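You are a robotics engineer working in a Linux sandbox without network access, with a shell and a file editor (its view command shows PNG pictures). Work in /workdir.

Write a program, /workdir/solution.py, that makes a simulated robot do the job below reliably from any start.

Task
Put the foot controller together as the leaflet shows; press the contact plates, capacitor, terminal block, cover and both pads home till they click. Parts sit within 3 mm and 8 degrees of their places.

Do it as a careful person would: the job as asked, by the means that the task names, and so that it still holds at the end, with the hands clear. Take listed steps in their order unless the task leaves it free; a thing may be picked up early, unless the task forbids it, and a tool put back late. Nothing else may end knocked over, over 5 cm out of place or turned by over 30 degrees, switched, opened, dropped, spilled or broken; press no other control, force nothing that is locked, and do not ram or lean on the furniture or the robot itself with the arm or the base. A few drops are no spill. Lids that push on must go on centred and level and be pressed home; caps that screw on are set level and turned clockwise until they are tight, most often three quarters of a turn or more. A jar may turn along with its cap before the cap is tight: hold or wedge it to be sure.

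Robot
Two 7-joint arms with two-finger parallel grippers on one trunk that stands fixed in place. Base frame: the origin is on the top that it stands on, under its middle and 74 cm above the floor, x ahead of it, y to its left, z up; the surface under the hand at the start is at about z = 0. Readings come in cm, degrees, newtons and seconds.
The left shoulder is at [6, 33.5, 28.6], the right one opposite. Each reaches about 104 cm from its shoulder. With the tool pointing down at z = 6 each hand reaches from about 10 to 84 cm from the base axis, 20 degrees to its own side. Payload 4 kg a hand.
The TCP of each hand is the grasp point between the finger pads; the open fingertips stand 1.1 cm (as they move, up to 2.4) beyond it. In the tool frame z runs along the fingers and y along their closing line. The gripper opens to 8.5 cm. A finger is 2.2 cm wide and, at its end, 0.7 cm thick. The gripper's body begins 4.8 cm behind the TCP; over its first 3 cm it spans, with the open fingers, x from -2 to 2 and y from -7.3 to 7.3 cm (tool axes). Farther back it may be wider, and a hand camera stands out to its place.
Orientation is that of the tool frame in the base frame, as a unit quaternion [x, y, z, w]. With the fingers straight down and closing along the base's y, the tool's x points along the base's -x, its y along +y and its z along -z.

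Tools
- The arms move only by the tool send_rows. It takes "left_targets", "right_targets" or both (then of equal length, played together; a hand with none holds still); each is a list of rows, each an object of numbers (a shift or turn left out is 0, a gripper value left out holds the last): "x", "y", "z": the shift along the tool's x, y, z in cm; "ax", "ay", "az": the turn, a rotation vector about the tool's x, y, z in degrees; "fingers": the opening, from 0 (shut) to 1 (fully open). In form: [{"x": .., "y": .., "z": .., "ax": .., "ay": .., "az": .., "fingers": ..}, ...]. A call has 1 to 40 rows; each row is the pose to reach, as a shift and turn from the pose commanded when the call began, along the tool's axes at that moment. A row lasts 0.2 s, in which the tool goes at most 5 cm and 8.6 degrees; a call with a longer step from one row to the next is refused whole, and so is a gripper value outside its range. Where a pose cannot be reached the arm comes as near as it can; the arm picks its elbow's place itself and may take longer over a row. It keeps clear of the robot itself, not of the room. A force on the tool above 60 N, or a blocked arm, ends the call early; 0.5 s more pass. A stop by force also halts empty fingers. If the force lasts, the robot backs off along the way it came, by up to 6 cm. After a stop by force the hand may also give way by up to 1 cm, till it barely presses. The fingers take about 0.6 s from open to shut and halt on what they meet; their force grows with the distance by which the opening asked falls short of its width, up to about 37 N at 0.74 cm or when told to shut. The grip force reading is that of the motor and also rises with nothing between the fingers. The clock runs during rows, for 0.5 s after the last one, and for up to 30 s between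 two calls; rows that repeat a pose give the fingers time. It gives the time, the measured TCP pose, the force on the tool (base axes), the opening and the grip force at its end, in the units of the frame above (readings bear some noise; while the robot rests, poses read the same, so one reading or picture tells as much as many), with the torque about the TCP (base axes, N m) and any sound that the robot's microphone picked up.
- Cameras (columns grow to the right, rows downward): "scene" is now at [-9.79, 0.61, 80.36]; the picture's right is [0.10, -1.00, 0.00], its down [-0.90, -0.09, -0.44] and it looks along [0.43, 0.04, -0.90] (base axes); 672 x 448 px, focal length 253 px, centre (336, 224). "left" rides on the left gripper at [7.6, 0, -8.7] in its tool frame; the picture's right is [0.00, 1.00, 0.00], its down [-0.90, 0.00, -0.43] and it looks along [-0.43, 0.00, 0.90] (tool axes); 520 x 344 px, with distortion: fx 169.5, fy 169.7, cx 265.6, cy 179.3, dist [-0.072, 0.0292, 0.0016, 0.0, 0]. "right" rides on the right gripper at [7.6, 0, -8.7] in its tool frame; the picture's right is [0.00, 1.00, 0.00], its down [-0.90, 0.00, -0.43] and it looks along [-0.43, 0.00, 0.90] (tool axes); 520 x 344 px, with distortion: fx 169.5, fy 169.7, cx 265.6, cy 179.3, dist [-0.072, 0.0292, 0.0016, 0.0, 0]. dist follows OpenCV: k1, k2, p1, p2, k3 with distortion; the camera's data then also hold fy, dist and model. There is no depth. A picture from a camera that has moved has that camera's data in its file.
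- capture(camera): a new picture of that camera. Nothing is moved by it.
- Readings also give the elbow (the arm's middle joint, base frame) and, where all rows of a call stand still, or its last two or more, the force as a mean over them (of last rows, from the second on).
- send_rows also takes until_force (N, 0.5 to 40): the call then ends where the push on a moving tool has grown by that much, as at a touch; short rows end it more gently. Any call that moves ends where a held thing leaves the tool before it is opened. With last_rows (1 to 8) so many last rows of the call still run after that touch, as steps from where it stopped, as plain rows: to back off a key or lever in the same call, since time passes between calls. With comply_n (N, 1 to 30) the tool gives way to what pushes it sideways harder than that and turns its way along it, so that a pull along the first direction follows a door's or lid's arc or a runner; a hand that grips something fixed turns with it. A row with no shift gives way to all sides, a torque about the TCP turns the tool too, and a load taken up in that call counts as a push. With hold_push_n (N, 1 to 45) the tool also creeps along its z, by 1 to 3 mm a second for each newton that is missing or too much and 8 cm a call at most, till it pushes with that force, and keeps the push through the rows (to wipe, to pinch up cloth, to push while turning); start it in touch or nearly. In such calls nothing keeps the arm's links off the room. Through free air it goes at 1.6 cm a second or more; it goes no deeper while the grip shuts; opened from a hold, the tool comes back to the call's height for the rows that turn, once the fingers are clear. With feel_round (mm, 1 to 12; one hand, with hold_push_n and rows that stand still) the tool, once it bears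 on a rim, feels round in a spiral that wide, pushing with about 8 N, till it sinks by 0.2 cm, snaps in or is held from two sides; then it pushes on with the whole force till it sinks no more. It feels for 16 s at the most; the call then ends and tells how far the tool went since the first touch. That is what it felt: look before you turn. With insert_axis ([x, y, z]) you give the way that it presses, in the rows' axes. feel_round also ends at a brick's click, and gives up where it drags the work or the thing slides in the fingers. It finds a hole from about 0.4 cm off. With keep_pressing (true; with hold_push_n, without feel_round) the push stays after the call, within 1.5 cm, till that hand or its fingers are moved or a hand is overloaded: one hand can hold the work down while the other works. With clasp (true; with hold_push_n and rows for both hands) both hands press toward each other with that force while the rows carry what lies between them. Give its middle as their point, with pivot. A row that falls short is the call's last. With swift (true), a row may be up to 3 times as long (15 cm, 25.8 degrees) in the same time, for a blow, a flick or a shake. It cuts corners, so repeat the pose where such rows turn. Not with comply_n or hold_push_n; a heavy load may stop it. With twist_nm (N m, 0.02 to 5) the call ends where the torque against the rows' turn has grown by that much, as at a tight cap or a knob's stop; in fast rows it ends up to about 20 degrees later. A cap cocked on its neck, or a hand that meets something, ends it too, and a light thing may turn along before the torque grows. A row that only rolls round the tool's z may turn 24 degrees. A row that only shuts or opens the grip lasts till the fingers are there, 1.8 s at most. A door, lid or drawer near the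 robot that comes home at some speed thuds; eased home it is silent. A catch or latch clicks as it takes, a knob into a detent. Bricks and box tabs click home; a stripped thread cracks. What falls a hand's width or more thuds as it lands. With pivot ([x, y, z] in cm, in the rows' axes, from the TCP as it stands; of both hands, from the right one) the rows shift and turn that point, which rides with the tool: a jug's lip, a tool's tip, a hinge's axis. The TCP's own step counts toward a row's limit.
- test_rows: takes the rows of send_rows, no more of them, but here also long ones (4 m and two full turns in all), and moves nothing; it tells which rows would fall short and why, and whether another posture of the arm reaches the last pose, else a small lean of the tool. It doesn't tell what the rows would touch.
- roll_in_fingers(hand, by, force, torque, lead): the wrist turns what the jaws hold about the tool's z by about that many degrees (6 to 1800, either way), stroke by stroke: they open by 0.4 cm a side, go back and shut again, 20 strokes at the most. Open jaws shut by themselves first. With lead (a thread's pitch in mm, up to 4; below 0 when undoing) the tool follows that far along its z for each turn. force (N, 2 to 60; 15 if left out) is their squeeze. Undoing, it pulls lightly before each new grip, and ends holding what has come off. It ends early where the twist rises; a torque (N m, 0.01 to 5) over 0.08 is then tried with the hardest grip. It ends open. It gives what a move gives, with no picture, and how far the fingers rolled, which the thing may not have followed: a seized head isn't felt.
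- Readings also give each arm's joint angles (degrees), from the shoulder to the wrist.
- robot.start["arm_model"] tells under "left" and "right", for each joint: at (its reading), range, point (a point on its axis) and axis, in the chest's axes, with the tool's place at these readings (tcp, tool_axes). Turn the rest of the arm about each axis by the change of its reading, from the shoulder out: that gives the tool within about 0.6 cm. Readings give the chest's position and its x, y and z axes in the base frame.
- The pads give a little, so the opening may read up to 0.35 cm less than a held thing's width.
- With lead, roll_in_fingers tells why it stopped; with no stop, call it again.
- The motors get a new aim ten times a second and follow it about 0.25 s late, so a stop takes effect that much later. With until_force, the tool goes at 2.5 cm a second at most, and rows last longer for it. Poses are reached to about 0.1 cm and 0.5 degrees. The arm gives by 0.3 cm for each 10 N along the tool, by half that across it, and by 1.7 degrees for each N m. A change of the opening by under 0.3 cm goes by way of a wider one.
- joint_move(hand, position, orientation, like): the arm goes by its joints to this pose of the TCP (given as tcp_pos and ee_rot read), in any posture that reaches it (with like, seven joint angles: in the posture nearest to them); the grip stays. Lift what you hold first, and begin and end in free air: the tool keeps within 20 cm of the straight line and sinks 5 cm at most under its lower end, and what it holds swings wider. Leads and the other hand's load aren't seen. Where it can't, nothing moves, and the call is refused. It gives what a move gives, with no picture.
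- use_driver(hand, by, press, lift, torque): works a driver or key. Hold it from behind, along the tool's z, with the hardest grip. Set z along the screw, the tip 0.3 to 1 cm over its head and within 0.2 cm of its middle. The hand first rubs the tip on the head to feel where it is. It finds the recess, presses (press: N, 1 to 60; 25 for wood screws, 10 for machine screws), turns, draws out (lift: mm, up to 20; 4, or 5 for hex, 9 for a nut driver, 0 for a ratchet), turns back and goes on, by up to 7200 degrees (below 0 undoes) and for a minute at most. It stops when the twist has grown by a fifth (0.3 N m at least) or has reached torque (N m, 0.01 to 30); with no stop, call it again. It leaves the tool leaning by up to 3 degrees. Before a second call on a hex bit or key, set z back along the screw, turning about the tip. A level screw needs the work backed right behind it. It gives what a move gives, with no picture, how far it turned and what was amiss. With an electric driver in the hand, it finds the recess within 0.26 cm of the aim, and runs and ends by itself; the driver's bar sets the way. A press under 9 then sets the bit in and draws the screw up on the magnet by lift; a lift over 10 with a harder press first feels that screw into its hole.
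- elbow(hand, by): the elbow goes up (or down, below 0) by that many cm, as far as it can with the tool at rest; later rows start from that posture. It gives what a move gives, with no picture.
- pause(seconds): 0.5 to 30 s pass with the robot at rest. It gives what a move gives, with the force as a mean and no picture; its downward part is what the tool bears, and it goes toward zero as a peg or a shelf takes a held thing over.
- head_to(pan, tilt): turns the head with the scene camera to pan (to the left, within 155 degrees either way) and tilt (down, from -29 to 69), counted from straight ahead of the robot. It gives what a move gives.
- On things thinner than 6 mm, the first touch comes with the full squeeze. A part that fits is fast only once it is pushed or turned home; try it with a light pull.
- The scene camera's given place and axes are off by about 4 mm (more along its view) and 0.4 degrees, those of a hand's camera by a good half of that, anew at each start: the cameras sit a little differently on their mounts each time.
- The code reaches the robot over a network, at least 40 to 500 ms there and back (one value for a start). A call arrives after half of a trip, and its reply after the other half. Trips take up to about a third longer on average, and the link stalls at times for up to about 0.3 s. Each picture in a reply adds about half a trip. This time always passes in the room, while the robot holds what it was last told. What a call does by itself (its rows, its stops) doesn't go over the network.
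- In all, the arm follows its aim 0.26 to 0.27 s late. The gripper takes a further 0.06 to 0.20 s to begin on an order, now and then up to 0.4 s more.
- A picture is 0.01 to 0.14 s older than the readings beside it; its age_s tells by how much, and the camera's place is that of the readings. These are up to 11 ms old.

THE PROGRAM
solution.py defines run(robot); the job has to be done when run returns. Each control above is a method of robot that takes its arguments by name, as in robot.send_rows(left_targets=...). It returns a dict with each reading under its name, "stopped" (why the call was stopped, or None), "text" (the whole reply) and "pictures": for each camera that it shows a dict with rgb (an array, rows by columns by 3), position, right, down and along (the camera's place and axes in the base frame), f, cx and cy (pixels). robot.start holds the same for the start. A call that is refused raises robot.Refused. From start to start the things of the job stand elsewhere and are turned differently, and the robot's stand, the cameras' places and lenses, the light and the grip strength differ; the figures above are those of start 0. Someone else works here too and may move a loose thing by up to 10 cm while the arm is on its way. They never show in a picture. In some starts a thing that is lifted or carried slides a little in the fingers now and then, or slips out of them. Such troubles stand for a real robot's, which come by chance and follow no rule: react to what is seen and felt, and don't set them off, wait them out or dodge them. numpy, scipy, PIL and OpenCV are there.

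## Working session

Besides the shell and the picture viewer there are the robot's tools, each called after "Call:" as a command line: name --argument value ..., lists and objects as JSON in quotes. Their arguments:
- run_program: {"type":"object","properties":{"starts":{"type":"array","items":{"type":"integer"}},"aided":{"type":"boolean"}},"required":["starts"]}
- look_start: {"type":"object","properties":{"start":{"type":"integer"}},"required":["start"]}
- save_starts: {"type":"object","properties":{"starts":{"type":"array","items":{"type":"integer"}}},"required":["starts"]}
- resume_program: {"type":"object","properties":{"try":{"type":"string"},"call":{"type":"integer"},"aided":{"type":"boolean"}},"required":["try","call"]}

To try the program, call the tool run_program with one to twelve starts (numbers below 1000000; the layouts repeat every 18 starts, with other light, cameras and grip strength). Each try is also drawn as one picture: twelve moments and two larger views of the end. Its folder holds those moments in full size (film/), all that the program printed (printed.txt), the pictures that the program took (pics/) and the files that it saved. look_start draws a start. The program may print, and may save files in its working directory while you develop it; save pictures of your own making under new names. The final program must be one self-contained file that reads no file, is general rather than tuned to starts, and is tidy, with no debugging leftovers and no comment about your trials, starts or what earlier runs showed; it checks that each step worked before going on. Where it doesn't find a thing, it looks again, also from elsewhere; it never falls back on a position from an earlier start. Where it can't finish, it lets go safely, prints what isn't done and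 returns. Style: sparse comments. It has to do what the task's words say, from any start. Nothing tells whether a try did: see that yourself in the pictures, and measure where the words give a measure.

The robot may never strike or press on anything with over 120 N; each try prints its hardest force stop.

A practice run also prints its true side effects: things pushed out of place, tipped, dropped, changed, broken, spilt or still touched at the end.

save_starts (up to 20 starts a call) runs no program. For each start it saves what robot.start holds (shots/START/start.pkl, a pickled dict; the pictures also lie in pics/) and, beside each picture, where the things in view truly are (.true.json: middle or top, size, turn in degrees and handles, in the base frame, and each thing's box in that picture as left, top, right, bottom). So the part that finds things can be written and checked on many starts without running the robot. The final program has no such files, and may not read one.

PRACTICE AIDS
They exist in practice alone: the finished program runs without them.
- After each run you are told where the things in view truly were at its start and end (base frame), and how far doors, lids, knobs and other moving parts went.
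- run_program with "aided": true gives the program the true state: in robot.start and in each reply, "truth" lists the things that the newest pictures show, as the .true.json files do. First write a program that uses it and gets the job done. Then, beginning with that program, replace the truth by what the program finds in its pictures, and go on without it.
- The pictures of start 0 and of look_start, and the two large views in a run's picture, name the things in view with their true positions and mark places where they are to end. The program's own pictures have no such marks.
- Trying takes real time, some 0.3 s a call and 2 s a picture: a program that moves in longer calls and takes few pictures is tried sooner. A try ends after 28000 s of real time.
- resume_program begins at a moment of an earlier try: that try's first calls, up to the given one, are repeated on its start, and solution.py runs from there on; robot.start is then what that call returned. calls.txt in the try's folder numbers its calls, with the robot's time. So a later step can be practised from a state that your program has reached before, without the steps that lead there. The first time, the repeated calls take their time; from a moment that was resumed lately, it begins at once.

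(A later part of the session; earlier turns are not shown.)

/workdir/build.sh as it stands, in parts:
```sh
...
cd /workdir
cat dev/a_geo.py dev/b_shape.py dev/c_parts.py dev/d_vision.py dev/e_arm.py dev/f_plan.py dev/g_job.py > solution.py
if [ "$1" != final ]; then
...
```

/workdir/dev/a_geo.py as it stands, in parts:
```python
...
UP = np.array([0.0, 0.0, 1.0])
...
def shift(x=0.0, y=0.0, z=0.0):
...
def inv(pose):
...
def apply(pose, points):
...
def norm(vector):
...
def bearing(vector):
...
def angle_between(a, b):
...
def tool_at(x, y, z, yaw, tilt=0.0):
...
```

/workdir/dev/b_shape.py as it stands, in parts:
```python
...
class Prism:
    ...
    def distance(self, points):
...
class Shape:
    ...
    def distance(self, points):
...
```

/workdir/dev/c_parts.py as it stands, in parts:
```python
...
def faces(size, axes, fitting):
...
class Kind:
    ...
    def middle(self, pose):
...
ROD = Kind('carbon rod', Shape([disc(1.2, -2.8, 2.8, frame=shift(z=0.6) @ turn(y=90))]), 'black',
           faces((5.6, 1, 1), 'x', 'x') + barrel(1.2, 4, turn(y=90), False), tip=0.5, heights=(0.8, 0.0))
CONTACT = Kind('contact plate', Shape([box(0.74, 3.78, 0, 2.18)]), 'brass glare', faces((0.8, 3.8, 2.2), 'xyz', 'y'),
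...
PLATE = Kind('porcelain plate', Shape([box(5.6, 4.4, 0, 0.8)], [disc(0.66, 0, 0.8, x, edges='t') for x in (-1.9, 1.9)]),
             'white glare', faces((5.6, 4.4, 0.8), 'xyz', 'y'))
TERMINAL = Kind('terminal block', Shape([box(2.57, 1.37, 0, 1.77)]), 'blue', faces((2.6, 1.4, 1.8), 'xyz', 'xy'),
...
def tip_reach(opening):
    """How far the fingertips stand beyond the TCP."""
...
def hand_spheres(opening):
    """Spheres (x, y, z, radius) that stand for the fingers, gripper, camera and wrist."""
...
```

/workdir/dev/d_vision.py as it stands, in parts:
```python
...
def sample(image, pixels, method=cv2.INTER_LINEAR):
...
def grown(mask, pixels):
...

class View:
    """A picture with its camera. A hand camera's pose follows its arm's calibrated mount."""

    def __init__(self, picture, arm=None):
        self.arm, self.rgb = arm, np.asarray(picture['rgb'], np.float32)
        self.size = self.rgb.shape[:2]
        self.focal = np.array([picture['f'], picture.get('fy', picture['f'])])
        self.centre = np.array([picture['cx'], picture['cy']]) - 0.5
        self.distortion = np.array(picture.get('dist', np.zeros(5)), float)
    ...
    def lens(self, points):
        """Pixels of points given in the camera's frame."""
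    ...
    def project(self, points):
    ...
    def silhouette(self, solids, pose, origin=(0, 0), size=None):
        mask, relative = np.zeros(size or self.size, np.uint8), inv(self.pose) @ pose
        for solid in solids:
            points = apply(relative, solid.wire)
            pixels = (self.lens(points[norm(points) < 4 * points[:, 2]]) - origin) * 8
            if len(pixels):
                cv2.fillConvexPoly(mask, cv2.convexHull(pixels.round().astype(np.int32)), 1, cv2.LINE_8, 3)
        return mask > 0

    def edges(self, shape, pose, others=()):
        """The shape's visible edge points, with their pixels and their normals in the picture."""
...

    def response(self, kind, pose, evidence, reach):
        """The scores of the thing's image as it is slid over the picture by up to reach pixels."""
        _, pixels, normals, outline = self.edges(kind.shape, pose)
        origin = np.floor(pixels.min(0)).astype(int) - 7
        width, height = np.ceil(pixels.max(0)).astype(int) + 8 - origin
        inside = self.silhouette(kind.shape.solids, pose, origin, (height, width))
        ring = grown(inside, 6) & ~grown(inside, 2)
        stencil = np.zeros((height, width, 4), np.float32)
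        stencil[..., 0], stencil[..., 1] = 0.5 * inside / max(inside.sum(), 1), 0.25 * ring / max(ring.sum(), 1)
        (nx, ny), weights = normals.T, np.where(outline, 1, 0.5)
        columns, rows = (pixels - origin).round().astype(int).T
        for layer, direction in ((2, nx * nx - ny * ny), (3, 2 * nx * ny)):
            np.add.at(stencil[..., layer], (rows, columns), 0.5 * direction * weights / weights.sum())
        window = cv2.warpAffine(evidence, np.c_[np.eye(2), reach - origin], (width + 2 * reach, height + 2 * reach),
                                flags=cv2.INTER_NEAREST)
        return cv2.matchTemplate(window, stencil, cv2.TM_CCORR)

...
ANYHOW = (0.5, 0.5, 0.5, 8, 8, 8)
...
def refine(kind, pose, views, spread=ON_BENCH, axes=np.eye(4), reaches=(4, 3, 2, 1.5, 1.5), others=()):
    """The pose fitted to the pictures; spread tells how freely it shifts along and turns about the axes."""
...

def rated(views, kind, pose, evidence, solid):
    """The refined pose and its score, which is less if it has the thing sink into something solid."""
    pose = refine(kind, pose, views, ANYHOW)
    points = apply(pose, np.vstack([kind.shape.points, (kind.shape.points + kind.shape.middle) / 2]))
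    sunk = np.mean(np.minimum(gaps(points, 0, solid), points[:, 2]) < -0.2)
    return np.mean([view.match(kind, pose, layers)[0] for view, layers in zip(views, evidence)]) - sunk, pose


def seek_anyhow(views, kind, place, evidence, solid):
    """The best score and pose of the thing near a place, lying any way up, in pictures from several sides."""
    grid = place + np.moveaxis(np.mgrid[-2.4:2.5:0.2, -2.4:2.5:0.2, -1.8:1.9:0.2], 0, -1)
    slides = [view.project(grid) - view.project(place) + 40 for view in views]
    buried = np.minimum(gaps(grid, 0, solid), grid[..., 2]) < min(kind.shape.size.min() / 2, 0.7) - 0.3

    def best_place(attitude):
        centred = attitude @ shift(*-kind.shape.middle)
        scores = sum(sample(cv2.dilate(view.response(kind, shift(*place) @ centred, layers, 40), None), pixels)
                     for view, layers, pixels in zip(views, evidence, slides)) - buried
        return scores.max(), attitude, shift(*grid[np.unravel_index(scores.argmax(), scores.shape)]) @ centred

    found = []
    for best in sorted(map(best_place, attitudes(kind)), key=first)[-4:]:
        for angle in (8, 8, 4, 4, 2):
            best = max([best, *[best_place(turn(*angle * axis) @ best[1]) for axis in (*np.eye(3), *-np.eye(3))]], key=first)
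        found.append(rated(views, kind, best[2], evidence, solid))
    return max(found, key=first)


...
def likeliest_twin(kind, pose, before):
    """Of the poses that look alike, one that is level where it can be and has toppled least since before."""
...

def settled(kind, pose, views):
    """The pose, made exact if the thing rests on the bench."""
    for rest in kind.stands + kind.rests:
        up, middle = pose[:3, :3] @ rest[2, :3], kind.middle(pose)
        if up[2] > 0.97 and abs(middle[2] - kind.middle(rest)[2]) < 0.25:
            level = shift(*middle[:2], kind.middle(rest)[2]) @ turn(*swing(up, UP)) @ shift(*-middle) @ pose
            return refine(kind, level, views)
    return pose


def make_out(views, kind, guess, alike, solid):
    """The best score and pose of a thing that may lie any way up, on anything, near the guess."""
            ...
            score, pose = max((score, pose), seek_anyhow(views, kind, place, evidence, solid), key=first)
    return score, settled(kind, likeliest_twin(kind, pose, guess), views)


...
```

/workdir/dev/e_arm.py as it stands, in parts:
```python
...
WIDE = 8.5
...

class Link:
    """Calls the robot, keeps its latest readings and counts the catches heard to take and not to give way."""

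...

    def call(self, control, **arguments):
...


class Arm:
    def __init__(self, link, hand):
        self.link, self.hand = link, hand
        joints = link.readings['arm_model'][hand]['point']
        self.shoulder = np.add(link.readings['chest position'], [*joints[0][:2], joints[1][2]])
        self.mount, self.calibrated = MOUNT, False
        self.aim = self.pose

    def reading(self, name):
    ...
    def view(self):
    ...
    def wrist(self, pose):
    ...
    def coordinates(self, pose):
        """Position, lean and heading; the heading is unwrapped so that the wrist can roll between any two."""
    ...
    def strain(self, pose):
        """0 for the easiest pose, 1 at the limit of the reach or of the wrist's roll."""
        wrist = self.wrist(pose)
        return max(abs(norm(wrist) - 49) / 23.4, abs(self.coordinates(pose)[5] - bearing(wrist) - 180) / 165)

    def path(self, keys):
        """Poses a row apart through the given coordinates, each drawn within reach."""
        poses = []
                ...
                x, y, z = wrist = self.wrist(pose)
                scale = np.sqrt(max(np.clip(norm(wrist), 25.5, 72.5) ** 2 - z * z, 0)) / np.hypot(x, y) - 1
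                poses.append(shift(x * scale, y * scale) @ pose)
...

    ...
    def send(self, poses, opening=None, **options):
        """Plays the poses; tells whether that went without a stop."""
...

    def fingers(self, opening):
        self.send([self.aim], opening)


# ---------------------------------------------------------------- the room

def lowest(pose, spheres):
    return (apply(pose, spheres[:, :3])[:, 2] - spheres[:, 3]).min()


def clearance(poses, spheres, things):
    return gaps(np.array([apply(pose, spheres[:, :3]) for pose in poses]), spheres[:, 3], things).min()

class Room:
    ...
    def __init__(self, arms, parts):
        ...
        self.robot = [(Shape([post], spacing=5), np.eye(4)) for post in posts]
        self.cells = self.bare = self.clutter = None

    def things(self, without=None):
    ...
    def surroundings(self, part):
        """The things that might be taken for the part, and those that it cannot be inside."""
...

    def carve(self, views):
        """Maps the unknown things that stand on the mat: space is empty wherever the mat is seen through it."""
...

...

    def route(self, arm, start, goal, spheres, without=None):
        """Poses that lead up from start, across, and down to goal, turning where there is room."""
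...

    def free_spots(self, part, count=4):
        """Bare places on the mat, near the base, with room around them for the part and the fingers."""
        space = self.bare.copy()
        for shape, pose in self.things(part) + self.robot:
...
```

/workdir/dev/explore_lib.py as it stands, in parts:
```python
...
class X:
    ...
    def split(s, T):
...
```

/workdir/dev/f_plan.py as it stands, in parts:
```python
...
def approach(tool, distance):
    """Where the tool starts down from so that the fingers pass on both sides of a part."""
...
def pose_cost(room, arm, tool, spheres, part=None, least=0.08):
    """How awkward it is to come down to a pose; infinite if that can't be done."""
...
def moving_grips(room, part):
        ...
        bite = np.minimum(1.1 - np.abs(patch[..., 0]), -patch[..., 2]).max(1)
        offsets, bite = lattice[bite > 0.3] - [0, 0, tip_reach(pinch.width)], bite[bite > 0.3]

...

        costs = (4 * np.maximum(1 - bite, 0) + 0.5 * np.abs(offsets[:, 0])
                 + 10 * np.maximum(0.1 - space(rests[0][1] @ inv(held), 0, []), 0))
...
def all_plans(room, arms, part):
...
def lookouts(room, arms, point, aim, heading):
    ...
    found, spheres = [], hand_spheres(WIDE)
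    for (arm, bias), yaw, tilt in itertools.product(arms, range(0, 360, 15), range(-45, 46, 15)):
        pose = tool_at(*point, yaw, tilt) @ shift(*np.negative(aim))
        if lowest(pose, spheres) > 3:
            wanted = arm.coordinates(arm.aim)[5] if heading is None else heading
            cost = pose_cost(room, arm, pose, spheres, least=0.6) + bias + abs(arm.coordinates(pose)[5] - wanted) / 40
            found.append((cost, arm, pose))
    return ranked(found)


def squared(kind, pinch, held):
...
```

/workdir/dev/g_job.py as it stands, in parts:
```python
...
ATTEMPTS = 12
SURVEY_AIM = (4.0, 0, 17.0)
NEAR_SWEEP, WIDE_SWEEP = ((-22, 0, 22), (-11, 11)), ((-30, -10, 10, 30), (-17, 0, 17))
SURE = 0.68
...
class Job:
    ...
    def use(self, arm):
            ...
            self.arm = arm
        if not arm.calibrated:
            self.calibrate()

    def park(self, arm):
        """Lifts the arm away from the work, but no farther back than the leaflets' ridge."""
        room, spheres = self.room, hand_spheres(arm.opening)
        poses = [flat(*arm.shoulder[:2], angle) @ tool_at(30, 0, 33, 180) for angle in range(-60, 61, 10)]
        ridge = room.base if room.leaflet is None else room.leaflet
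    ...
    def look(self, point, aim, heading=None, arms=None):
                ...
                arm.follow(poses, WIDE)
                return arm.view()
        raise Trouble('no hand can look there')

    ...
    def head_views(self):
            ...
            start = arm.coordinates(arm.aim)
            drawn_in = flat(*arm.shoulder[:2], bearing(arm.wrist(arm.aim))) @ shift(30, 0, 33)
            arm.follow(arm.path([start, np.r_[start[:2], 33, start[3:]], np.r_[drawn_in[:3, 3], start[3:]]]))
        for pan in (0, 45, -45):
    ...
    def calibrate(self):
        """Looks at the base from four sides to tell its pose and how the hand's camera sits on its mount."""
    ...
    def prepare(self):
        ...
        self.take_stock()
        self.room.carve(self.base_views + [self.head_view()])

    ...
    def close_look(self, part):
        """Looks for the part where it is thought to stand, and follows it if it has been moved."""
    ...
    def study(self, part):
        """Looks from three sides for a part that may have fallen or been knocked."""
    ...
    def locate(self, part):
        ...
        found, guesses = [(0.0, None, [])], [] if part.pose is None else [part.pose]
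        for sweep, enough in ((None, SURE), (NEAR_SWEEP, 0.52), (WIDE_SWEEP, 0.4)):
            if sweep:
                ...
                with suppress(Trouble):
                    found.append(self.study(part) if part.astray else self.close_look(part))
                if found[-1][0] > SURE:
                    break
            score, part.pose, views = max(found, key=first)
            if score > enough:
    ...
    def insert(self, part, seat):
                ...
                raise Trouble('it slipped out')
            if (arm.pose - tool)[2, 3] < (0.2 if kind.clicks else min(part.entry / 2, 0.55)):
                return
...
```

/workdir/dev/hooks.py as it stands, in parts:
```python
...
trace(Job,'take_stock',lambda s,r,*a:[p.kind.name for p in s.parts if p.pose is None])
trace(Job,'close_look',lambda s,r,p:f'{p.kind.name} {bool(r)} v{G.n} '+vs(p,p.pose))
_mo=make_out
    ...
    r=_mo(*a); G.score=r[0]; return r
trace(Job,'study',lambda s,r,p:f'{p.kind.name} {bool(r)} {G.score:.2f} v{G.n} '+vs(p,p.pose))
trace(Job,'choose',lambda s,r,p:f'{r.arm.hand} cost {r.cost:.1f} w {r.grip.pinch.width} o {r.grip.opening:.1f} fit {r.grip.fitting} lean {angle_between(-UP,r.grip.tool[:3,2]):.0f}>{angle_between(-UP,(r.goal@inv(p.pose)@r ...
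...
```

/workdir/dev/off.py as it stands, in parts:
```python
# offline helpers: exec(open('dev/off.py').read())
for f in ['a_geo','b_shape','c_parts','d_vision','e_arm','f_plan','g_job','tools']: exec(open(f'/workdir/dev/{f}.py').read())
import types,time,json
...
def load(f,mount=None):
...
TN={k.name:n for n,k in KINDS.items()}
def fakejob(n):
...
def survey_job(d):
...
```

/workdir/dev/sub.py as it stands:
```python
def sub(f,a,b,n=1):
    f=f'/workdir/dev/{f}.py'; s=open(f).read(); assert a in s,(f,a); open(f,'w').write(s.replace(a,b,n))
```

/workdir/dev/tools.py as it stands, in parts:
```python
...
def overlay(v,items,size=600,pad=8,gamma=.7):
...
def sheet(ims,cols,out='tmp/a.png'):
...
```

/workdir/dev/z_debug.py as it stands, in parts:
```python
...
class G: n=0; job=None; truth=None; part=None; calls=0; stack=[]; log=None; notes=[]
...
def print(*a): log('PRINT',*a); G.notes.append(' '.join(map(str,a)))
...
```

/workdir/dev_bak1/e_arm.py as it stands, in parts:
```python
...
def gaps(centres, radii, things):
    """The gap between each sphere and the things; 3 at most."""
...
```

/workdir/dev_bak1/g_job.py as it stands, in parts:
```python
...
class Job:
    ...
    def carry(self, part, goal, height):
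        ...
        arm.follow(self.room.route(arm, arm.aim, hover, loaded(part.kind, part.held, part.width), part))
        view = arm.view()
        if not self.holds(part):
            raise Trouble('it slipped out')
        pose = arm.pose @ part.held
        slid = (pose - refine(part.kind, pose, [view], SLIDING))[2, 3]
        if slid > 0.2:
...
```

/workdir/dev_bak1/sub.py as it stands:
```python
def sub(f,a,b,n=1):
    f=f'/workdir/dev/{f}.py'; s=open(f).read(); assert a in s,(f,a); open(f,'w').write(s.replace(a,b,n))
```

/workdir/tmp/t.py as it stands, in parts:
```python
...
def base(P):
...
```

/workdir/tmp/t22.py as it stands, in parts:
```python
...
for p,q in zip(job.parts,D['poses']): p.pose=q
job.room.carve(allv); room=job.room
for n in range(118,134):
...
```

```bash
cd /workdir && python3 - <<'EOF'
exec(open('dev/sub.py').read())
s=open('dev/e_arm.py').read(); a=s.index('    def carve(self'); b=s.index('    def route(')
s=s[:a]+'''    def chart(self, views):
        """Maps the unknown things that stand on the mat, and takes its surroundings to be strewn with low ones."""
        self.cells = np.moveaxis(np.mgrid[-60:61, -60:61, 0:15], 0, -1) + self.base[:3, 3]
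        solid = self.solid = np.all([self.blocked(view) for view in views], 0)
        known = gaps(self.cells[:, :, 0] + 0.3 * UP, 0, self.things() + self.robot) < 1.5
        self.bare = ndimage.distance_transform_edt(known | ~solid[..., 0])
        patches = ndimage.label(grown(~solid[..., 0], 2))[0] * ~solid[..., 0]
        outline = cv2.convexHull(np.argwhere(patches.T == np.bincount(patches[patches > 0]).argmax()).astype(np.int32))
        self.on_mat = cv2.fillConvexPoly(np.zeros(known.shape, np.uint8), outline, 1) > 0
        solid[known | grown(~self.on_mat, 3)] = solid[grown(~self.on_mat, 9), 1:] = False
        self.carve(views[-1])

    def blocked(self, view):
        """The cells through which the picture does not show the mat."""
        margin = cv2.distanceTransform(cv2.medianBlur(view.mat.astype(np.uint8), 3), cv2.DIST_L2, 3)
        return sample(margin, view.project(self.cells)) * norm(self.cells - view.pose[:3, 3]) < 0.65 * view.focal[0]

    def carve(self, view):
        """Clears from the map what the picture shows to be empty, and what would then hang in the air."""
        solid = self.solid
        solid &= self.blocked(view)
        solid &= grown(solid[..., 0], 2)[..., None]
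        for level in range(1, solid.shape[2]):
            solid[..., level] &= grown(solid[..., level - 1], 1)
        solid = np.pad(solid, ((0, 0), (0, 0), (0, 8)))
        solid[~grown(self.on_mat, 4), :4] = True
        self.clutter = ndimage.distance_transform_edt(~solid)

    def crowding(self, poses, spheres):
        """How far the spheres reach into a margin around unknown things. Tall things topple, and count more."""
        if self.clutter is None:
            return 0.0
        centres = np.vstack([apply(pose, spheres[:, :3]) for pose in poses]) - self.cells[0, 0, 0]
        depth = 1.5 + np.tile(spheres[:, 3], len(poses)) - ndimage.map_coordinates(self.clutter, centres.T, order=1, cval=9)
        return depth.max(initial=0, where=centres[:, 2] < 4) + 3 * depth.max(initial=0, where=centres[:, 2] >= 4)

'''+s[b:]
s=s.replace("self.cells = self.bare = self.clutter = None","self.cells = self.solid = self.on_mat = self.bare = self.clutter = None")
a=s.index('        space = self.bare.copy()')
s=s[:a]+'''        floor, space = self.cells[:, :, 0], self.bare
        for shape, pose in self.things(part) + self.robot:
            space = np.minimum(space, shape.distance(apply(inv(pose), floor + 0.3 * UP)))
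        merit = 5 * np.minimum(space - part.kind.shape.radius, 3.5) - norm(floor - self.base[:3, 3])
        merit[space < 0.6 * part.kind.shape.radius + 1] = -np.inf
        for _ in range(count):
            if np.isfinite(merit.max()):
                spot = floor[np.unravel_index(merit.argmax(), merit.shape)]
                merit[norm(floor - spot) < 8] = -np.inf
                yield spot
'''
open('dev/e_arm.py','w').write(s)
sub('g_job','self.room.carve(self.base_views','self.room.chart(self.base_views')
sub('g_job','''                return arm.view()
''','''                view = arm.view()
                if self.room.clutter is not None:
                    self.room.carve(view)
                return view
''')
sub('hooks',"f'{p.kind.name} {bool(r)} v{G.n} '+vs(p,p.pose))","f'{p.kind.name} {r[0]:.2f} v{G.n} '+vs(p,r[1]))")
sub('hooks',"f'{p.kind.name} {bool(r)} {G.score:.2f} v{G.n} '+vs(p,p.pose))","f'{p.kind.name} {r[0]:.2f} v{G.n} '+vs(p,r[1]))")
EOF
sed -i 's/room.carve(allv)/room.chart(allv)/' tmp/t17.py tmp/t22.py
cat > tmp/t23.py <<'EOF'
exec(open('dev/off.py').read())
ims=[]
for d in sorted(sum((glob.glob('runs/'+a) for a in sys.argv[1:]),[])):
    job,allv,vs=survey_job(d); D=pickle.load(open(glob.glob(d+'/v013*')[0],'rb'))
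    for p,q in zip(job.parts,D['poses']): p.pose=q
    room=job.room; room.chart([v for v in allv if int(v.name.split('/v')[1][:3])<13]); out=[]; seen=set()
    for f in sorted(glob.glob(d+'/v*.pkl'))[12:]:
        v=load(f); D=v.D
        if f.endswith('pick.pkl'):
            if 'close_look' not in last: continue
            for p,q in zip(job.parts,D['poses']): p.pose=q
            part=job.parts[D['index']]; arm=[a for a in job.arms if a.hand==v.hand]
            pl=next(all_plans(room,[(a,0.5*(a not in arm)) for a in job.arms],part)); T=pl.grip.tool
            c=room.crowding([T,approach(T,3.5)],hand_spheres(pl.grip.opening))
            if c>1.2 or lc>0 or pl.cost>6: out.append(f'{part.kind.name[:7]} c{c:.1f} lk{lc:.1f} {"" if pl.grip.fitting else "REL"}L{angle_between(-UP,T[:3,2]):.0f}')
        elif v.arm and 'insert' not in f and 'slide' not in f:
            lc=room.crowding([v.holder],hand_spheres(WIDE)); room.carve(v)
        last=f
    print(d[5:],'; '.join(out),flush=True)
    h=(room.clutter==0)[...,:15]; h=(h*np.arange(1,16)).max(2)
    ims.append(cv2.resize(cv2.applyColorMap((h*17).astype(np.uint8),cv2.COLORMAP_JET)[::-1,::-1],None,fx=3,fy=3,interpolation=0))
sheet(ims,4,'tmp/a.png')
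EOF
python3 tmp/t23.py '017*' '018_start1[56]'
```

```text
017_start12 heel pa c0.0 lk5.3 L0
017_start13 
017_start14 toe pad c2.9 lk0.0 L8
017_start3 
017_start8 plunger c0.0 lk2.5 L16
017_start9 capacit c0.0 lk2.4 L8
018_start15 plunger c0.0 lk0.5 L0; heel pa c1.7 lk0.0 L24
018_start16 porcela c1.7 lk0.0 L8; toe pad c0.8 lk7.3 L16
```

View /workdir/tmp/a.png

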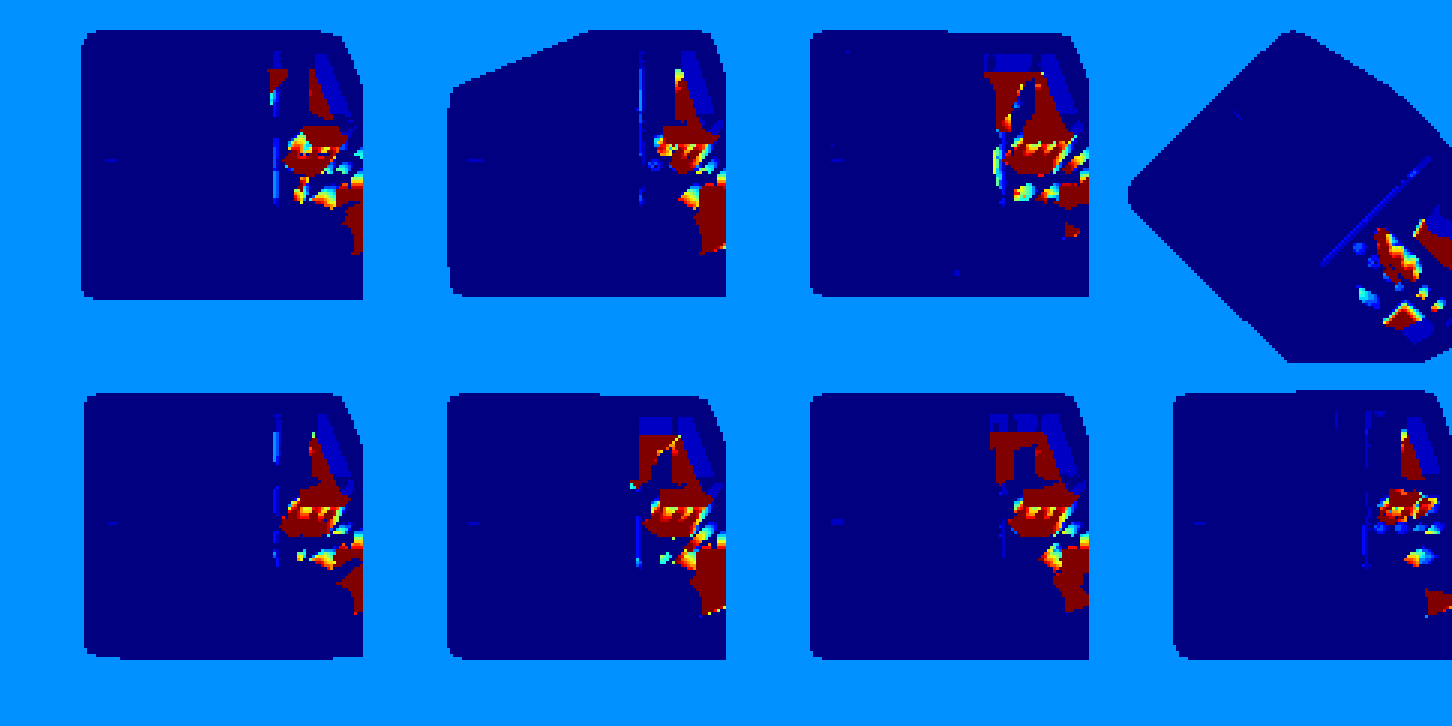

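```bash
cd /workdir && cat > tmp/t24.py <<'EOF'
exec(open('dev/off.py').read())
for d in sorted(sum((glob.glob('runs/'+a) for a in sys.argv[1:]),[])):
    job,allv,vs=survey_job(d); D=pickle.load(open(glob.glob(d+'/v013*')[0],'rb'))
    for p,q in zip(job.parts,D['poses']): p.pose=q
    room=job.room; room.chart([v for v in allv if int(v.name.split('/v')[1][:3])<13])
    P=apply(room.base,[40.1,13.5,0]); 
    def h(): return ndimage.map_coordinates(room.clutter,(P+np.outer([3,7,10,13],UP)-room.cells[0,0,0]).T,order=1).round(1)
    a=h()
    for f in sorted(glob.glob(d+'/v*.pkl'))[12:]:
        if f.endswith(('look.pkl','study.pkl','inspect.pkl','survey.pkl','calibrate.pkl')): room.carve(load(f))
    print(d[5:],a,h())
EOF
python3 tmp/t24.py '017*' '015*' & python3 - <<'EOF'
import pickle,glob,numpy as np
np.set_printoptions(linewidth=200)
for d in ('018_start16','018_start15'):
  prev={}
  for f in sorted(glob.glob(f'runs/{d}/v*.pkl'))[:100]:
    L=pickle.load(open(f,'rb'))['last']
    for h in('left','right'):
        j=np.array(L[h+'_joint angles'])
        if h not in prev or abs(j[2]-prev[h][2])>45: print(f[13:40],h[0],j.round().astype(int),np.round(L[h+'_tcp_pos']).astype(int),np.round(L[h+'_elbow']).astype(int)); prev[h]=j
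EOF
wait
```

```text
t16/v001_x_calibrate.pkl l [-17  -3  42 104   2  78  -2] [21 59 33] [ 4 33 71]
t16/v001_x_calibrate.pkl r [  94   40   42   85  -28   66 -106] [24 15 17] [ 5 -6 61]
t16/v004_x_calibrate.pkl r [60 40 -7 95  6 45 36] [27 11  8] [ 20 -10  61]
t16/v024_porcelain-block_st r [ 81  56  40  60 -34  73 -91] [33 24 11] [12  2 52]
t16/v026_porcelain-block_st r [ 58  54 -11  58  10  68 112] [34 23 11] [24 -5 54]
t16/v032_carbon-rod_study.p r [ 89  48  39  87 -33  58 -86] [27 16  9] [ 7 -2 57]
t16/v034_carbon-rod_study.p r [ 53  45 -20  85  18  53 102] [29 15  9] [ 24 -10  58]
t16/v035_carbon-rod_pick.pk r [ 81  47  27  86 -24  53 -47] [28 16  7] [11 -3 57]
t16/v049_contact-plate_surv l [143  37 105 133 -40  64 -74] [13  9 17] [-14  17  62]
t16/v051_contact-plate_surv l [ 87  48  58  78 -41  75 -88] [ 35 -13  17] [ 9  2 56]
t16/v052_contact-plate_clos l [ 129  -56  118  100   40   55 -112] [52 36  8] [29 59 53]
t16/v058_contact-plate_surv l [ 143    4   25  139    9   50 -153] [ 2 18 16] [ 4 31 71]
t16/v067_contact-plate_stud r [ 74  46 -37  94  52  54  74] [ 7 20  9] [15 -4 58]
t16/v068_contact-plate_pick r [ 102   46   23   87  -21   51 -142] [ 8 20  7] [ 0 -3 58]
t16/v071_porcelain-plate_cl l [122 -56 105 124  67  60 -71] [41 39  6] [26 62 52]
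t16/v079_terminal-block_stu r [ 25  42 -45 106  38  49  76] [31  2  9] [ 31 -22  60]
t16/v081_terminal-block_stu r [100  47  33  85 -28  57 -90] [14 21  9] [ 1 -2 57]
t16/v083_terminal-block_stu r [ 65  47 -27  83  24  55  97] [15 20  9] [20 -6 57]
t16/v085_terminal-block_stu r [ 89  36  32 105 -26  46 -88] [23  8  9] [ 7 -8 62]
t16/v087_terminal-block_stu r [ 45  38 -31 104  26  46  90] [24  7 10] [ 24 -16  62]
t16/v095_terminal-block_stu r [ 36  74 -89  98  74  88  62] [17 12  9] [ 39 -10  41]
t15/v001_x_calibrate.pkl l [ 26 -12  75 104  12  79 -14] [21 59 33] [-1 38 70]
t15/v001_x_calibrate.pkl r [  86   37   29   84  -19   64 -114] [25 16 17] [ 8 -8 62]
t15/v004_x_calibrate.pkl r [ 52  42 -20  94  17  47  26] [27 11  8] [ 24 -12  60]
t15/v025_carbon-rod_close_l r [ 58 -47  59 104  40 101 -59] [ 21 -59  33] [-10 -59  58]
t15/v031_carbon-rod_pick.pk l [ 18  31  30 124 -22  38  28] [37 35  7] [27 27 65]
t15/v042_porcelain-plate_st r [ 72  42  13  87 -11  52 124] [29 15  9] [15 -6 60]
t15/v044_porcelain-plate_st r [ 85  57  69  94 -56  70 -64] [39  5  9] [10  2 51]
t15/v046_porcelain-plate_st r [ 57  40  16  93 -14  49 129] [40  4  9] [ 21 -10  61]
t15/v047_porcelain-plate_pi r [ 82  56  61  96 -55  63 -34] [39  4  6] [12  2 51]
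t15/v054_terminal-block_stu r [ 68  33   6 107  -5  40 120] [25  6  9] [ 15 -12  64]
t15/v071_terminal-block_pic l [ 117 -100   80  130   76   67   25] [38 22  6] [26 69 22]
t15/v076_capacitor_close_lo r [ 51 -39  64 105  35  94 -50] [ 21 -59  33] [-10 -54  61]
t15/v078_capacitor_study.pk r [  64   37    4   99   -4   45 -118] [29  8  9] [ 17 -11  62]
t15/v080_capacitor_study.pk r [ 25  52 -58  98  50  60  79] [30  7  9] [ 36 -20  55]
t15/v081_capacitor_pick.pkl l [82 53 30 90 -3 77 24] [28  5  8] [12  0 54]
t15/v081_capacitor_pick.pkl r [-73  -1 -12 103   0  78   0] [ 21 -59  33] [  5 -33  71]
t15/v082_capacitor_study.pk r [ -92  -65 -105   80  -63   80  -73] [36 13  9] [ 6  5 46]
t15/v088_capacitor_study.pk r [-108  -38 -154   98  -21   48  142] [30  7 10] [12 -8 62]
t15/v093_capacitor_pick.pkl l [ 114 -112   76  127   74   74   34] [38 22  6] [23 68 13]
t15/v093_capacitor_pick.pkl r [-131   31 -106  102   30   88  -39] [ 21 -59  33] [ -9 -48  65]
t15/v095_capacitor_study.pk r [ -95  -40 -152   94  -23   51   26] [22 13  9] [ 7 -6 60]
015_start10 [0.  0.  1.4 0. ] [0.  0.  1.6 2.7]
015_start11 [0.  0.  0.  0.2] [0.  0.  0.  0.2]
015_start12 [0.  0.  1.3 2.3] [0.  0.  1.3 2.3]
015_start7 [0.  0.  0.1 0. ] [0.  0.  0.1 0. ]
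015_start8 [0.  0.  0.6 1.5] [0.  0.  0.6 2.1]
015_start9 [0. 0. 0. 0.] [0.  0.  0.  0.1]
017_start12 [0.  0.  1.3 1.1] [0.  0.  1.3 2.3]
017_start13 [0.  0.  0.5 0. ] [0.  0.  0.5 0.1]
017_start14 [0. 0. 0. 0.] [0. 0. 0. 0.]
017_start3 [0.  0.  0.2 0.2] [0.  0.  0.3 0.2]
017_start8 [0.  0.  0.6 0.5] [0.  0.  0.6 0.5]
017_start9 [0. 0. 0. 0.] [0. 0. 0. 0.]
```

```bash
cd /workdir && python3 - <<'EOF'
exec(open('dev/sub.py').read())
sub('e_arm','np.mgrid[-60:61, -60:61, 0:15]','np.mgrid[-60:61, -60:61, 0:8]')
sub('e_arm','''"""Clears from the map what the picture shows to be empty, and what would then hang in the air."""''','''"""Clears from the map what the picture shows to be empty; what reaches the map's top is taken to be taller."""''')
sub('e_arm','''        solid = np.pad(solid, ((0, 0), (0, 0), (0, 8)))
''','''        solid = np.dstack([solid, *[solid[..., -1]] * 7, np.zeros_like(solid)])
''')
sub('e_arm','''        joints = link.readings['arm_model'][hand]['point']
        self.shoulder = np.add(link.readings['chest position'], [*joints[0][:2], joints[1][2]])
''','''        model = link.readings['arm_model'][hand]
        self.shoulder = np.add(link.readings['chest position'], [*model['point'][0][:2], model['point'][1][2]])
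        self.sense = model['axis'][0][2]
''')
sub('e_arm','''        wrist = self.wrist(pose)
        return max(abs(norm(wrist) - 49) / 23.4, abs(self.coordinates(pose)[5] - bearing(wrist) - 180) / 165)
''','''        wrist = self.wrist(pose)
        near, far = reach_limits(wrist[2])
        return max(1 - min(norm(wrist) - near, far - norm(wrist)) / 23.5,
                   abs(self.coordinates(pose)[5] - bearing(wrist) - 180) / 165)
''')
sub('e_arm','np.clip(norm(wrist), 25.5, 72.5)','np.clip(norm(wrist), *reach_limits(z))')
sub('e_arm','''class Link:''','''def reach_limits(height):
    """How near to and far from its shoulder a wrist at that height may be, with the upper arm leaning forward."""
    return max(25.5, 12 + 1.1 * height), 72.4


class Link:''')
sub('e_arm','''    def fingers(self, opening):
        self.send([self.aim], opening)
''','''    def fingers(self, opening):
        self.send([self.aim], opening)

    def tangled(self):
        joints = self.reading('joint angles')
        return abs(joints[0]) > 165 or joints[1] < -5 or abs(joints[2]) > 100

    def untangle(self):
        self.link.call('joint_move', hand=self.hand, position=self.reading('tcp_pos'), orientation=self.reading('ee_rot'),
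                       like=[self.sense * bearing(self.wrist(self.pose)), 20, 0, 90, 0, 70, 0])
        self.aim = self.pose
''')
sub('g_job','''        if not arm.calibrated:
            self.calibrate()
''','''        if arm.tangled():
            self.park(arm)
            arm.untangle()
        if not arm.calibrated:
            self.calibrate()
''')
sub('g_job','tool_at(30, 0, 33, 180)','tool_at(*PARKED, 180)')
sub('g_job','shift(30, 0, 33)','shift(*PARKED)')
sub('g_job','np.r_[start[:2], 33, start[3:]]','np.r_[start[:2], PARKED[2], start[3:]]')
sub('g_job','SURVEY_AIM =','PARKED = (40, 0, 35)\nSURVEY_AIM =')
sub('f_plan','''    for (arm, bias), yaw, tilt in itertools.product(arms, range(0, 360, 15), range(-45, 46, 15)):
        pose = tool_at(*point, yaw, tilt) @ shift(*np.negative(aim))
        if lowest(pose, spheres) > 3:
            wanted = arm.coordinates(arm.aim)[5] if heading is None else heading
            cost = pose_cost(room, arm, pose, spheres, least=0.6) + bias + abs(arm.coordinates(pose)[5] - wanted) / 40
            found.append((cost, arm, pose))
''','''    for (arm, bias), yaw, tilt in itertools.product(arms, range(0, 360, 15), range(-45, 46, 15)):
        pose = tool_at(*point, yaw, tilt) @ shift(*np.negative(aim))
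        if lowest(pose, spheres) > 3:
            while room.crowding([pose], spheres):
                pose, bias = shift(z=2) @ pose, bias + 1
            wanted = arm.coordinates(arm.aim)[5] if heading is None else heading
            cost = pose_cost(room, arm, pose, spheres, least=0.6) + bias + abs(arm.coordinates(pose)[5] - wanted) / 40
            found.append((cost, arm, pose))
''')
EOF
cat > tmp/t25.py <<'EOF'
exec(open('dev/off.py').read())
ims=[]
for a in sys.argv[1:]:
    s,n=a.split(':'); n=int(n); d='runs/'+s; vs=[load(glob.glob(f'{d}/v{m:03d}_*')[0]) for m in (n-2,n-1,n)]; D=vs[-1].D
    job=fakejob(0); job.room.base=D['base']
    for i,(p,q) in enumerate(zip(job.parts,D['poses'])): p.pose=q; p.seated=i<D['index']
    part=job.parts[D['index']]; k=part.kind
    sc,pose=make_out(vs,k,part.pose,*job.room.surroundings(part))
    ts=[t for v in vs for t in v.D['truth'] or [] if t['name']==TN[k.name]]; B=inv(D['base'])
    if ts: t=min(ts,key=lambda t:norm(k.middle(pose)-t['centre'])); print(a,round(sc,2),apply(B,k.middle(pose)),apply(B,t['centre']),t['yaw'],t['tilt'],(B@pose)[:3,0])
    ims+=[overlay(v,[(k.shape,pose)],300,25,.5) for v in vs]
sheet(ims,3)
EOF
python3 tmp/t25.py 018_start13:22 018_start13:70; grep -A8 "v70 " runs/018_start13/log.txt | cut -c1-150 | tail -4; grep -n "v1[2-5]. \|carbon" runs/018_start13/log.txt | tail -12 | cut -c1-150
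```

```text
018_start13:22 0.61 [-5.517  1.766  2.686] [-5.393  1.821  2.7  ] 109.0 11 [-0.927 -0.347 -0.145]
018_start13:70 0.62 [-3.246  3.058  2.421] [-3.391  3.418  1.3  ] 90.0 169 [-1.     0.001 -0.   ]
[394 860s] choose right cost 1.9 w 5.6 o 6.8 fit True lean 0>0 up 1
[398 883s] probe False [ 0.02 -0.04 -0.06]
[399 885s] pick TROUBLE the fingers missed it
[399 885s] PRINT carbon ro the fingers missed it
69:[548 1206s] study carbon rod True 0.49 v123 b[-32.25  -2.38   1.4 ] lean 0 ERR [-12.44   8.76  -0.  ] yaw 82.7 ttilt 9
70:[562 1245s] study carbon rod True 0.47 v126 b[ 11.52 -22.64   0.6 ] lean 0 ERR [-26.04 -14.95  -0.7 ] yaw 3.2 ttilt 169
75:[568 1275s] PRINT carbon ro the fingers missed it
77:[583 1298s] study carbon rod True 0.65 v130 b[-3.56  3.11  2.34] lean 0 ERR [-0.31  0.17  1.04] yaw 0.2 ttilt 169
78:[620 1367s] study carbon rod True 0.36 v139 b[-33.21  -6.55   0.6 ] lean 0 ERR [-16.61   9.71  -0.8 ] yaw 84.7 ttilt 9
79:[632 1392s] study carbon rod True 0.35 v142 b[-32.87  -3.47   0.6 ] lean 0 ERR [-13.53   9.37  -0.8 ] yaw 82.7 ttilt 9
81:[645 1423s] study carbon rod True 0.47 v145 b[ 11.69 -22.69   0.6 ] lean 0 ERR [-26.09 -15.11  -0.7 ] yaw 0.6 ttilt 169
85:[651 1448s] PRINT carbon ro the fingers missed it
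87:[654 1453s] PRINT FAILED carbon rod
96:[688 1508s] close_look carbon rod True v152 b[-23.5    9.97   1.4 ] lean 0 ERR [-0.05  0.01 -0.  ] yaw 0.2 ttilt 9
103:[711 1541s] close_look contact plate True v156 b[-18.41  15.77   1.09] lean 0 ERR [-0.14  0.03 -0.01] yaw 0.4 ttilt 0
112:[728 1572s] close_look contact plate True v158 b[-3.82 13.3   1.09] lean 0 ERR [-0.11  0.14 -0.01] yaw 0.0 ttilt 0
```

View /workdir/tmp/a.png

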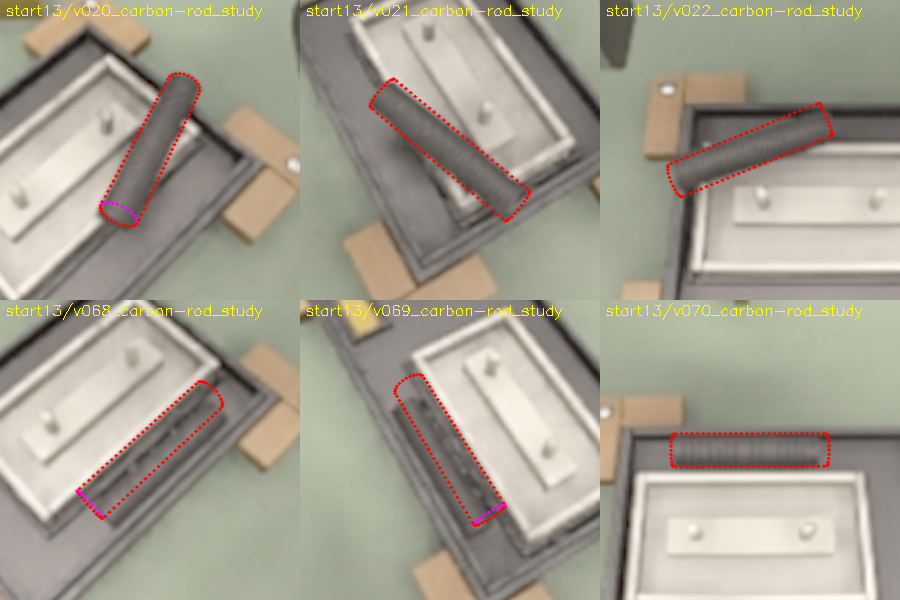

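```bash
cd /workdir && python3 - <<'EOF'
exec(open('dev/sub.py').read())
s=open('dev/d_vision.py').read(); a=s.index('def rated('); b=s.index('def seek_anyhow')
s=s[:a]+'''def rated(views, kind, pose, evidence, solid):
    """The pose let down and refined, and its score, which is less if the thing floats or is sunk in something."""
    points, falls = np.vstack([kind.shape.points, (kind.shape.points + kind.shape.middle) / 2]), np.arange(0, 7, 0.1)

    def footing(pose):
        lowered = apply(pose, points) - falls[:, None, None] * UP
        sunk = np.minimum(gaps(lowered, 0, solid), lowered[..., 2]) < -0.1
        return max(falls[(sunk & ~sunk[0]).any(1).argmax()] - 0.4, 0), sunk[0].mean()

    pose = refine(kind, shift(z=-footing(pose)[0]) @ pose, views, ANYHOW, others=solid)
    floating, sunk = footing(pose)
    seen = np.mean([view.response(kind, pose, layers, 0, solid) for view, layers in zip(views, evidence)])
    return float(seen - 0.3 * floating - sunk), pose


'''+s[b:]
open('dev/d_vision.py','w').write(s)
sub('d_vision','''    def response(self, kind, pose, evidence, reach):''','''    def response(self, kind, pose, evidence, reach, others=()):''')
sub('d_vision','''        _, pixels, normals, outline = self.edges(kind.shape, pose)
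        origin''','''        _, pixels, normals, outline = self.edges(kind.shape, pose, others)
        if len(pixels) < 8:
            return np.zeros((2 * reach + 1,) * 2, np.float32)
        origin''')
sub('d_vision','''        ring = grown(inside, 6) & ~grown(inside, 2)
''','''        ring = grown(inside, 6) & ~grown(inside, 2)
        if others:
            inside &= grown(filled_hull(pixels - origin, inside.shape), 1)
''')
sub('d_vision','''        mask, relative = np.zeros(size or self.size, np.uint8), inv(self.pose) @ pose
        for solid in solids:
            points = apply(relative, solid.wire)
            pixels = (self.lens(points[norm(points) < 4 * points[:, 2]]) - origin) * 8
            if len(pixels):
                cv2.fillConvexPoly(mask, cv2.convexHull(pixels.round().astype(np.int32)), 1, cv2.LINE_8, 3)
        return mask > 0
''','''        wires = [apply(inv(self.pose) @ pose, solid.wire) for solid in solids]
        return np.any([filled_hull(self.lens(wire[norm(wire) < 4 * wire[:, 2]]) - origin, size or self.size)
                       for wire in wires], 0)
''')
sub('d_vision','''class View:''','''def filled_hull(pixels, size):
    mask = np.zeros(size, np.uint8)
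    if len(pixels):
        cv2.fillConvexPoly(mask, cv2.convexHull((pixels * 8).round().astype(np.int32)), 1, cv2.LINE_8, 3)
    return mask > 0


class View:''')
sub('e_arm','''        outline = cv2.convexHull(np.argwhere(patches.T == np.bincount(patches[patches > 0]).argmax()).astype(np.int32))
        self.on_mat = cv2.fillConvexPoly(np.zeros(known.shape, np.uint8), outline, 1) > 0
''','''        self.on_mat = filled_hull(np.argwhere(patches.T == np.bincount(patches[patches > 0]).argmax()), known.shape)
''')
EOF
grep -A16 "v40 " runs/018_start13/log.txt | cut -c1-130 | grep -v PRINT | tail -14;  (python3 tmp/t25.py 018_start13:48 018_start13:111 018_start13:34 018_start13:88 016_start11:26 > tmp/o2.txt & python3 tmp/t25.py 018_start13:22 018_start13:44 018_start13:70 018_start13:130 016_start11:90 016_start7:83 016_start6:129; wait; cat tmp/o2.txt)
```

```text
[178 359s] choose right cost 1.1 w 5.6 o 6.8 fit True lean 8>0 up 1
[182 387s] probe False [ 0.03  0.07 -0.05]
[183 389s]   STOP stopped in row 1 (right hand): the held thing left the tool; the commanded pose is now the measured one ['pick']
[183 389s] pick TROUBLE it slipped out
[186 394s] let_go b[-5.52  1.77  2.69] lean 
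[198 412s] study carbon rod True 0.69 v44 b[-5.52  1.77  2.69] lean 8 ERR [-1.66  0.62  1.39] yaw 20.6 ttilt 166
[199 412s] choose right cost 2.7 w 5.6 o 6.8 fit True lean 0>0 up 1
[203 436s] probe False [-0.08  0.01  0.12]
[204 437s]   STOP stopped in row 1 (right hand): the held thing left the tool; the commanded pose is now the measured one ['pick']
[204 437s] pick TROUBLE it slipped out
[207 442s] let_go b[-4.92  3.79  1.4 ] lean 
[219 460s] study carbon rod True 0.61 v48 b[-4.92  3.79  1.4 ] lean 0 ERR [0.37 1.53 0.1 ] yaw 0.0 ttilt 169
[257 531s] study carbon rod True 0.44 v57 b[-32.74  -6.62   1.4 ] lean 0 ERR [-16.68   9.24   0.  ] yaw 86.2 ttilt 9
[269 560s] study carbon rod True 0.48 v60 b[-32.73 -10.13   1.4 ] lean 0 ERR [-20.19   9.22  -0.  ] yaw -89.2 ttilt 9
018_start13:22 0.61 [-5.514  1.768  2.684] [-5.393  1.821  2.7  ] 109.0 11 [-0.927 -0.346 -0.142]
018_start13:44 0.68 [-4.924  3.79   1.4  ] [-4.891  3.42   1.3  ] 90.0 166 [-1.  0.  0.]
018_start13:70 0.46 [-3.305  2.983  2.208] [-3.391  3.418  1.3  ] 90.0 169 [-0.997  0.024  0.076]
018_start13:130 0.6 [-3.387  3.343  1.4  ] [-3.391  3.418  1.3  ] 90.0 169 [-0.999 -0.037  0.   ]
016_start11:90 0.54 [-2.28  -2.668  2.947] [-2.24  -2.549  2.9  ] 43.0 65 [-0.999  0.047 -0.001]
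016_start7:83 0.59 [-3.171 -1.933  2.559] [-3.158 -1.946  2.6  ] -135.0 31 [-1.     0.002  0.002]
016_start6:129 0.52 [2.423 2.732 1.636] [2.109 2.708 1.5  ] -74.0 90 [-0.87  -0.492 -0.   ]
018_start13:48 0.65 [-3.393  3.39   1.4  ] [-3.391  3.418  1.3  ] 90.0 169 [-1.     0.008  0.   ]
018_start13:111 0.58 [-3.377  3.296  1.4  ] [-3.391  3.418  1.3  ] 90.0 169 [-1.    -0.005  0.   ]
018_start13:34 0.57 [-32.335  -5.05    1.4  ] [-23.482  10.044   1.4  ] -90.0 9 [-0.175 -0.985 -0.   ]
018_start13:88 0.39 [ 18.58  -34.176   1.847] [-3.391  3.418  1.3  ] 90.0 169 [-0.785  0.379  0.49 ]
016_start11:26 0.53 [-3.258  3.405  1.4  ] [-23.024   5.1     1.4  ] -136.0 11 [-1.    -0.002  0.   ]
```

```bash
cd /workdir && python3 - <<'EOF'
exec(open('dev/sub.py').read())
s=open('dev/d_vision.py').read(); a=s.index('def rated('); b=s.index('def seek_anyhow')
s=s[:a]+'''def rated(views, kind, pose, evidence, solid):
    """The pose refined and let down if it floats, and its score, which is less if it is sunk in something."""
    body, falls = np.vstack([kind.shape.points, (kind.shape.points + kind.shape.middle) / 2]), np.arange(0, 7, 0.1)

    def sunk(points):
        return np.minimum(gaps(points, 0, solid), points[..., 2]) < -0.15

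    pose = refine(kind, pose, views, ANYHOW, others=solid)
    struck = sunk(apply(pose, body) - falls[:, None, None] * UP)
    fall = falls[(struck & ~struck[0]).any(1).argmax()] - 0.2
    if fall > 0.35:
        pose = refine(kind, shift(z=-fall) @ pose, views, others=solid)
    seen = np.mean([view.response(kind, pose, layers, 0, solid) for view, layers in zip(views, evidence)])
    return seen - sunk(apply(pose, body)).mean(), pose


'''+s[b:]
open('dev/d_vision.py','w').write(s)
sub('d_vision','def settled(kind, pose, views):','def settled(kind, pose, views, solid):')
sub('d_vision','return refine(kind, level, views)','return refine(kind, level, views, others=solid)')
sub('d_vision','likeliest_twin(kind, pose, guess), views)','likeliest_twin(kind, pose, guess), views, solid)')
sub('c_parts','tip=0.5, heights','tip=0.35, heights')
sub('c_parts',"faces((5.6, 4.4, 0.8), 'xyz', 'y'))","faces((5.6, 4.4, 0.8), 'xyz', 'y'), tip=0.08)")
sub('g_job','min(part.entry / 2, 0.55)','part.entry / 2')
sub('f_plan','lattice[bite > 0.3] - [0, 0, tip_reach(pinch.width)], bite[bite > 0.3]','lattice[bite > 0.45] - [0, 0, tip_reach(pinch.width)], bite[bite > 0.45]')
sub('f_plan','4 * np.maximum(1 - bite, 0)','8 * np.maximum(0.9 - bite, 0)')
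sub('g_job','''                    found.append(self.study(part) if part.astray else self.close_look(part))
                if found[-1][0] > SURE:
                    break
''','''                    score, pose, views = self.study(part) if part.astray else self.close_look(part)
                    found.append((score - 0.1 * bool(sweep), pose, views))
                    if score > SURE:
                        break
''')
sub('g_job','(NEAR_SWEEP, 0.52), (WIDE_SWEEP, 0.4)','(NEAR_SWEEP, 0.5), (WIDE_SWEEP, 0.38)')
EOF
(python3 tmp/t25.py 018_start13:48 018_start13:111 018_start13:92 016_start6:45 016_start7:26 > tmp/o2.txt & python3 tmp/t25.py 018_start13:44 018_start13:70 018_start13:130 016_start2:152 016_start2:75; wait; cat tmp/o2.txt); tail -5 runs/018_start13/calls.txt; grep -n "cover" -A9 runs/018_start13/log.txt | tail -22 | cut -c1-140
```

```text
018_start13:44 0.68 [-4.922  3.79   1.4  ] [-4.891  3.42   1.3  ] 90.0 166 [-1.  0.  0.]
018_start13:70 0.64 [-3.375  3.346  1.4  ] [-3.391  3.418  1.3  ] 90.0 169 [-0.999  0.033  0.   ]
018_start13:130 0.63 [-3.385  3.434  1.4  ] [-3.391  3.418  1.3  ] 90.0 169 [-1.     0.008  0.   ]
016_start2:152 0.72 [ 7.218 -0.899  3.152] [ 7.198 -0.886  3.3  ] 169.0 75 [ 0.606  0.796 -0.   ]
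016_start2:75 0.82 [2.305 1.309 1.233] [2.395 1.308 1.4  ] 90.0 74 [-0.179 -0.014  0.984]
018_start13:48 0.65 [-3.393  3.392  1.4  ] [-3.391  3.418  1.3  ] 90.0 169 [-1.     0.007  0.   ]
018_start13:111 0.62 [-3.365  3.415  1.4  ] [-3.391  3.418  1.3  ] 90.0 169 [-1.     0.007  0.   ]
018_start13:92 0.6 [-3.341  3.023  1.4  ] [-3.391  3.418  1.3  ] 90.0 169 [-1.     0.001  0.   ]
016_start6:45 0.7 [-4.901 -3.423  1.4  ] [-4.887 -3.196  1.3  ] 88.0 55 [-1.    -0.017 -0.   ]
016_start7:26 0.73 [-1.051  1.375  2.218] [-1.107  1.378  2.4  ] -135.0 15 [-0.983 -0.013 -0.184]
2006 4225.5 s send_rows
2007 4227.3 s send_rows
2008 4228.8 s send_rows
2009 4233.3 s send_rows
2010 4237.4 s send_rows
290:[1244 2830s] close_look cover True v234 b[24.04  1.12  1.98] lean 0
291-[1245 2830s] choose right cost 1.3 w 4.4 o 5.6 fit True lean 8>8 up 1
292-[1249 2839s] probe False [-0.01 -0.11 -0.01]
293-[1250 2841s] pick 
294:[1251 2847s] DROP cover
295-[1255 2853s] let_go b[ 0.12 -0.04  1.99] lean 
296:[1267 2873s] study cover True 0.94 v238 b[ 0.12 -0.04  1.99] lean 0
297-[1268 2873s] choose right cost 0.6 w 4.4 o 5.6 fit True lean 11>2 up 1
298-[1272 2897s] probe False [0.07 0.04 0.02]
299-[1273 2899s] pick 
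300-[1274 2903s] carry  open 4.41 F 43.3
301-[1275 2906s]   HEARD snap ['probe']
302-[1275 2906s] probe True [0.03 0.04 0.93]
303-[1281 2914s] close_look heel pad True v240 b[ 9.44 15.81  0.59] lean 0
304-[1282 2914s] choose right cost 0.1 w 5.1 o 6.3 fit True lean 0>0 up 1
305-[1286 2921s] probe False [-0.11  0.11  0.06]
```

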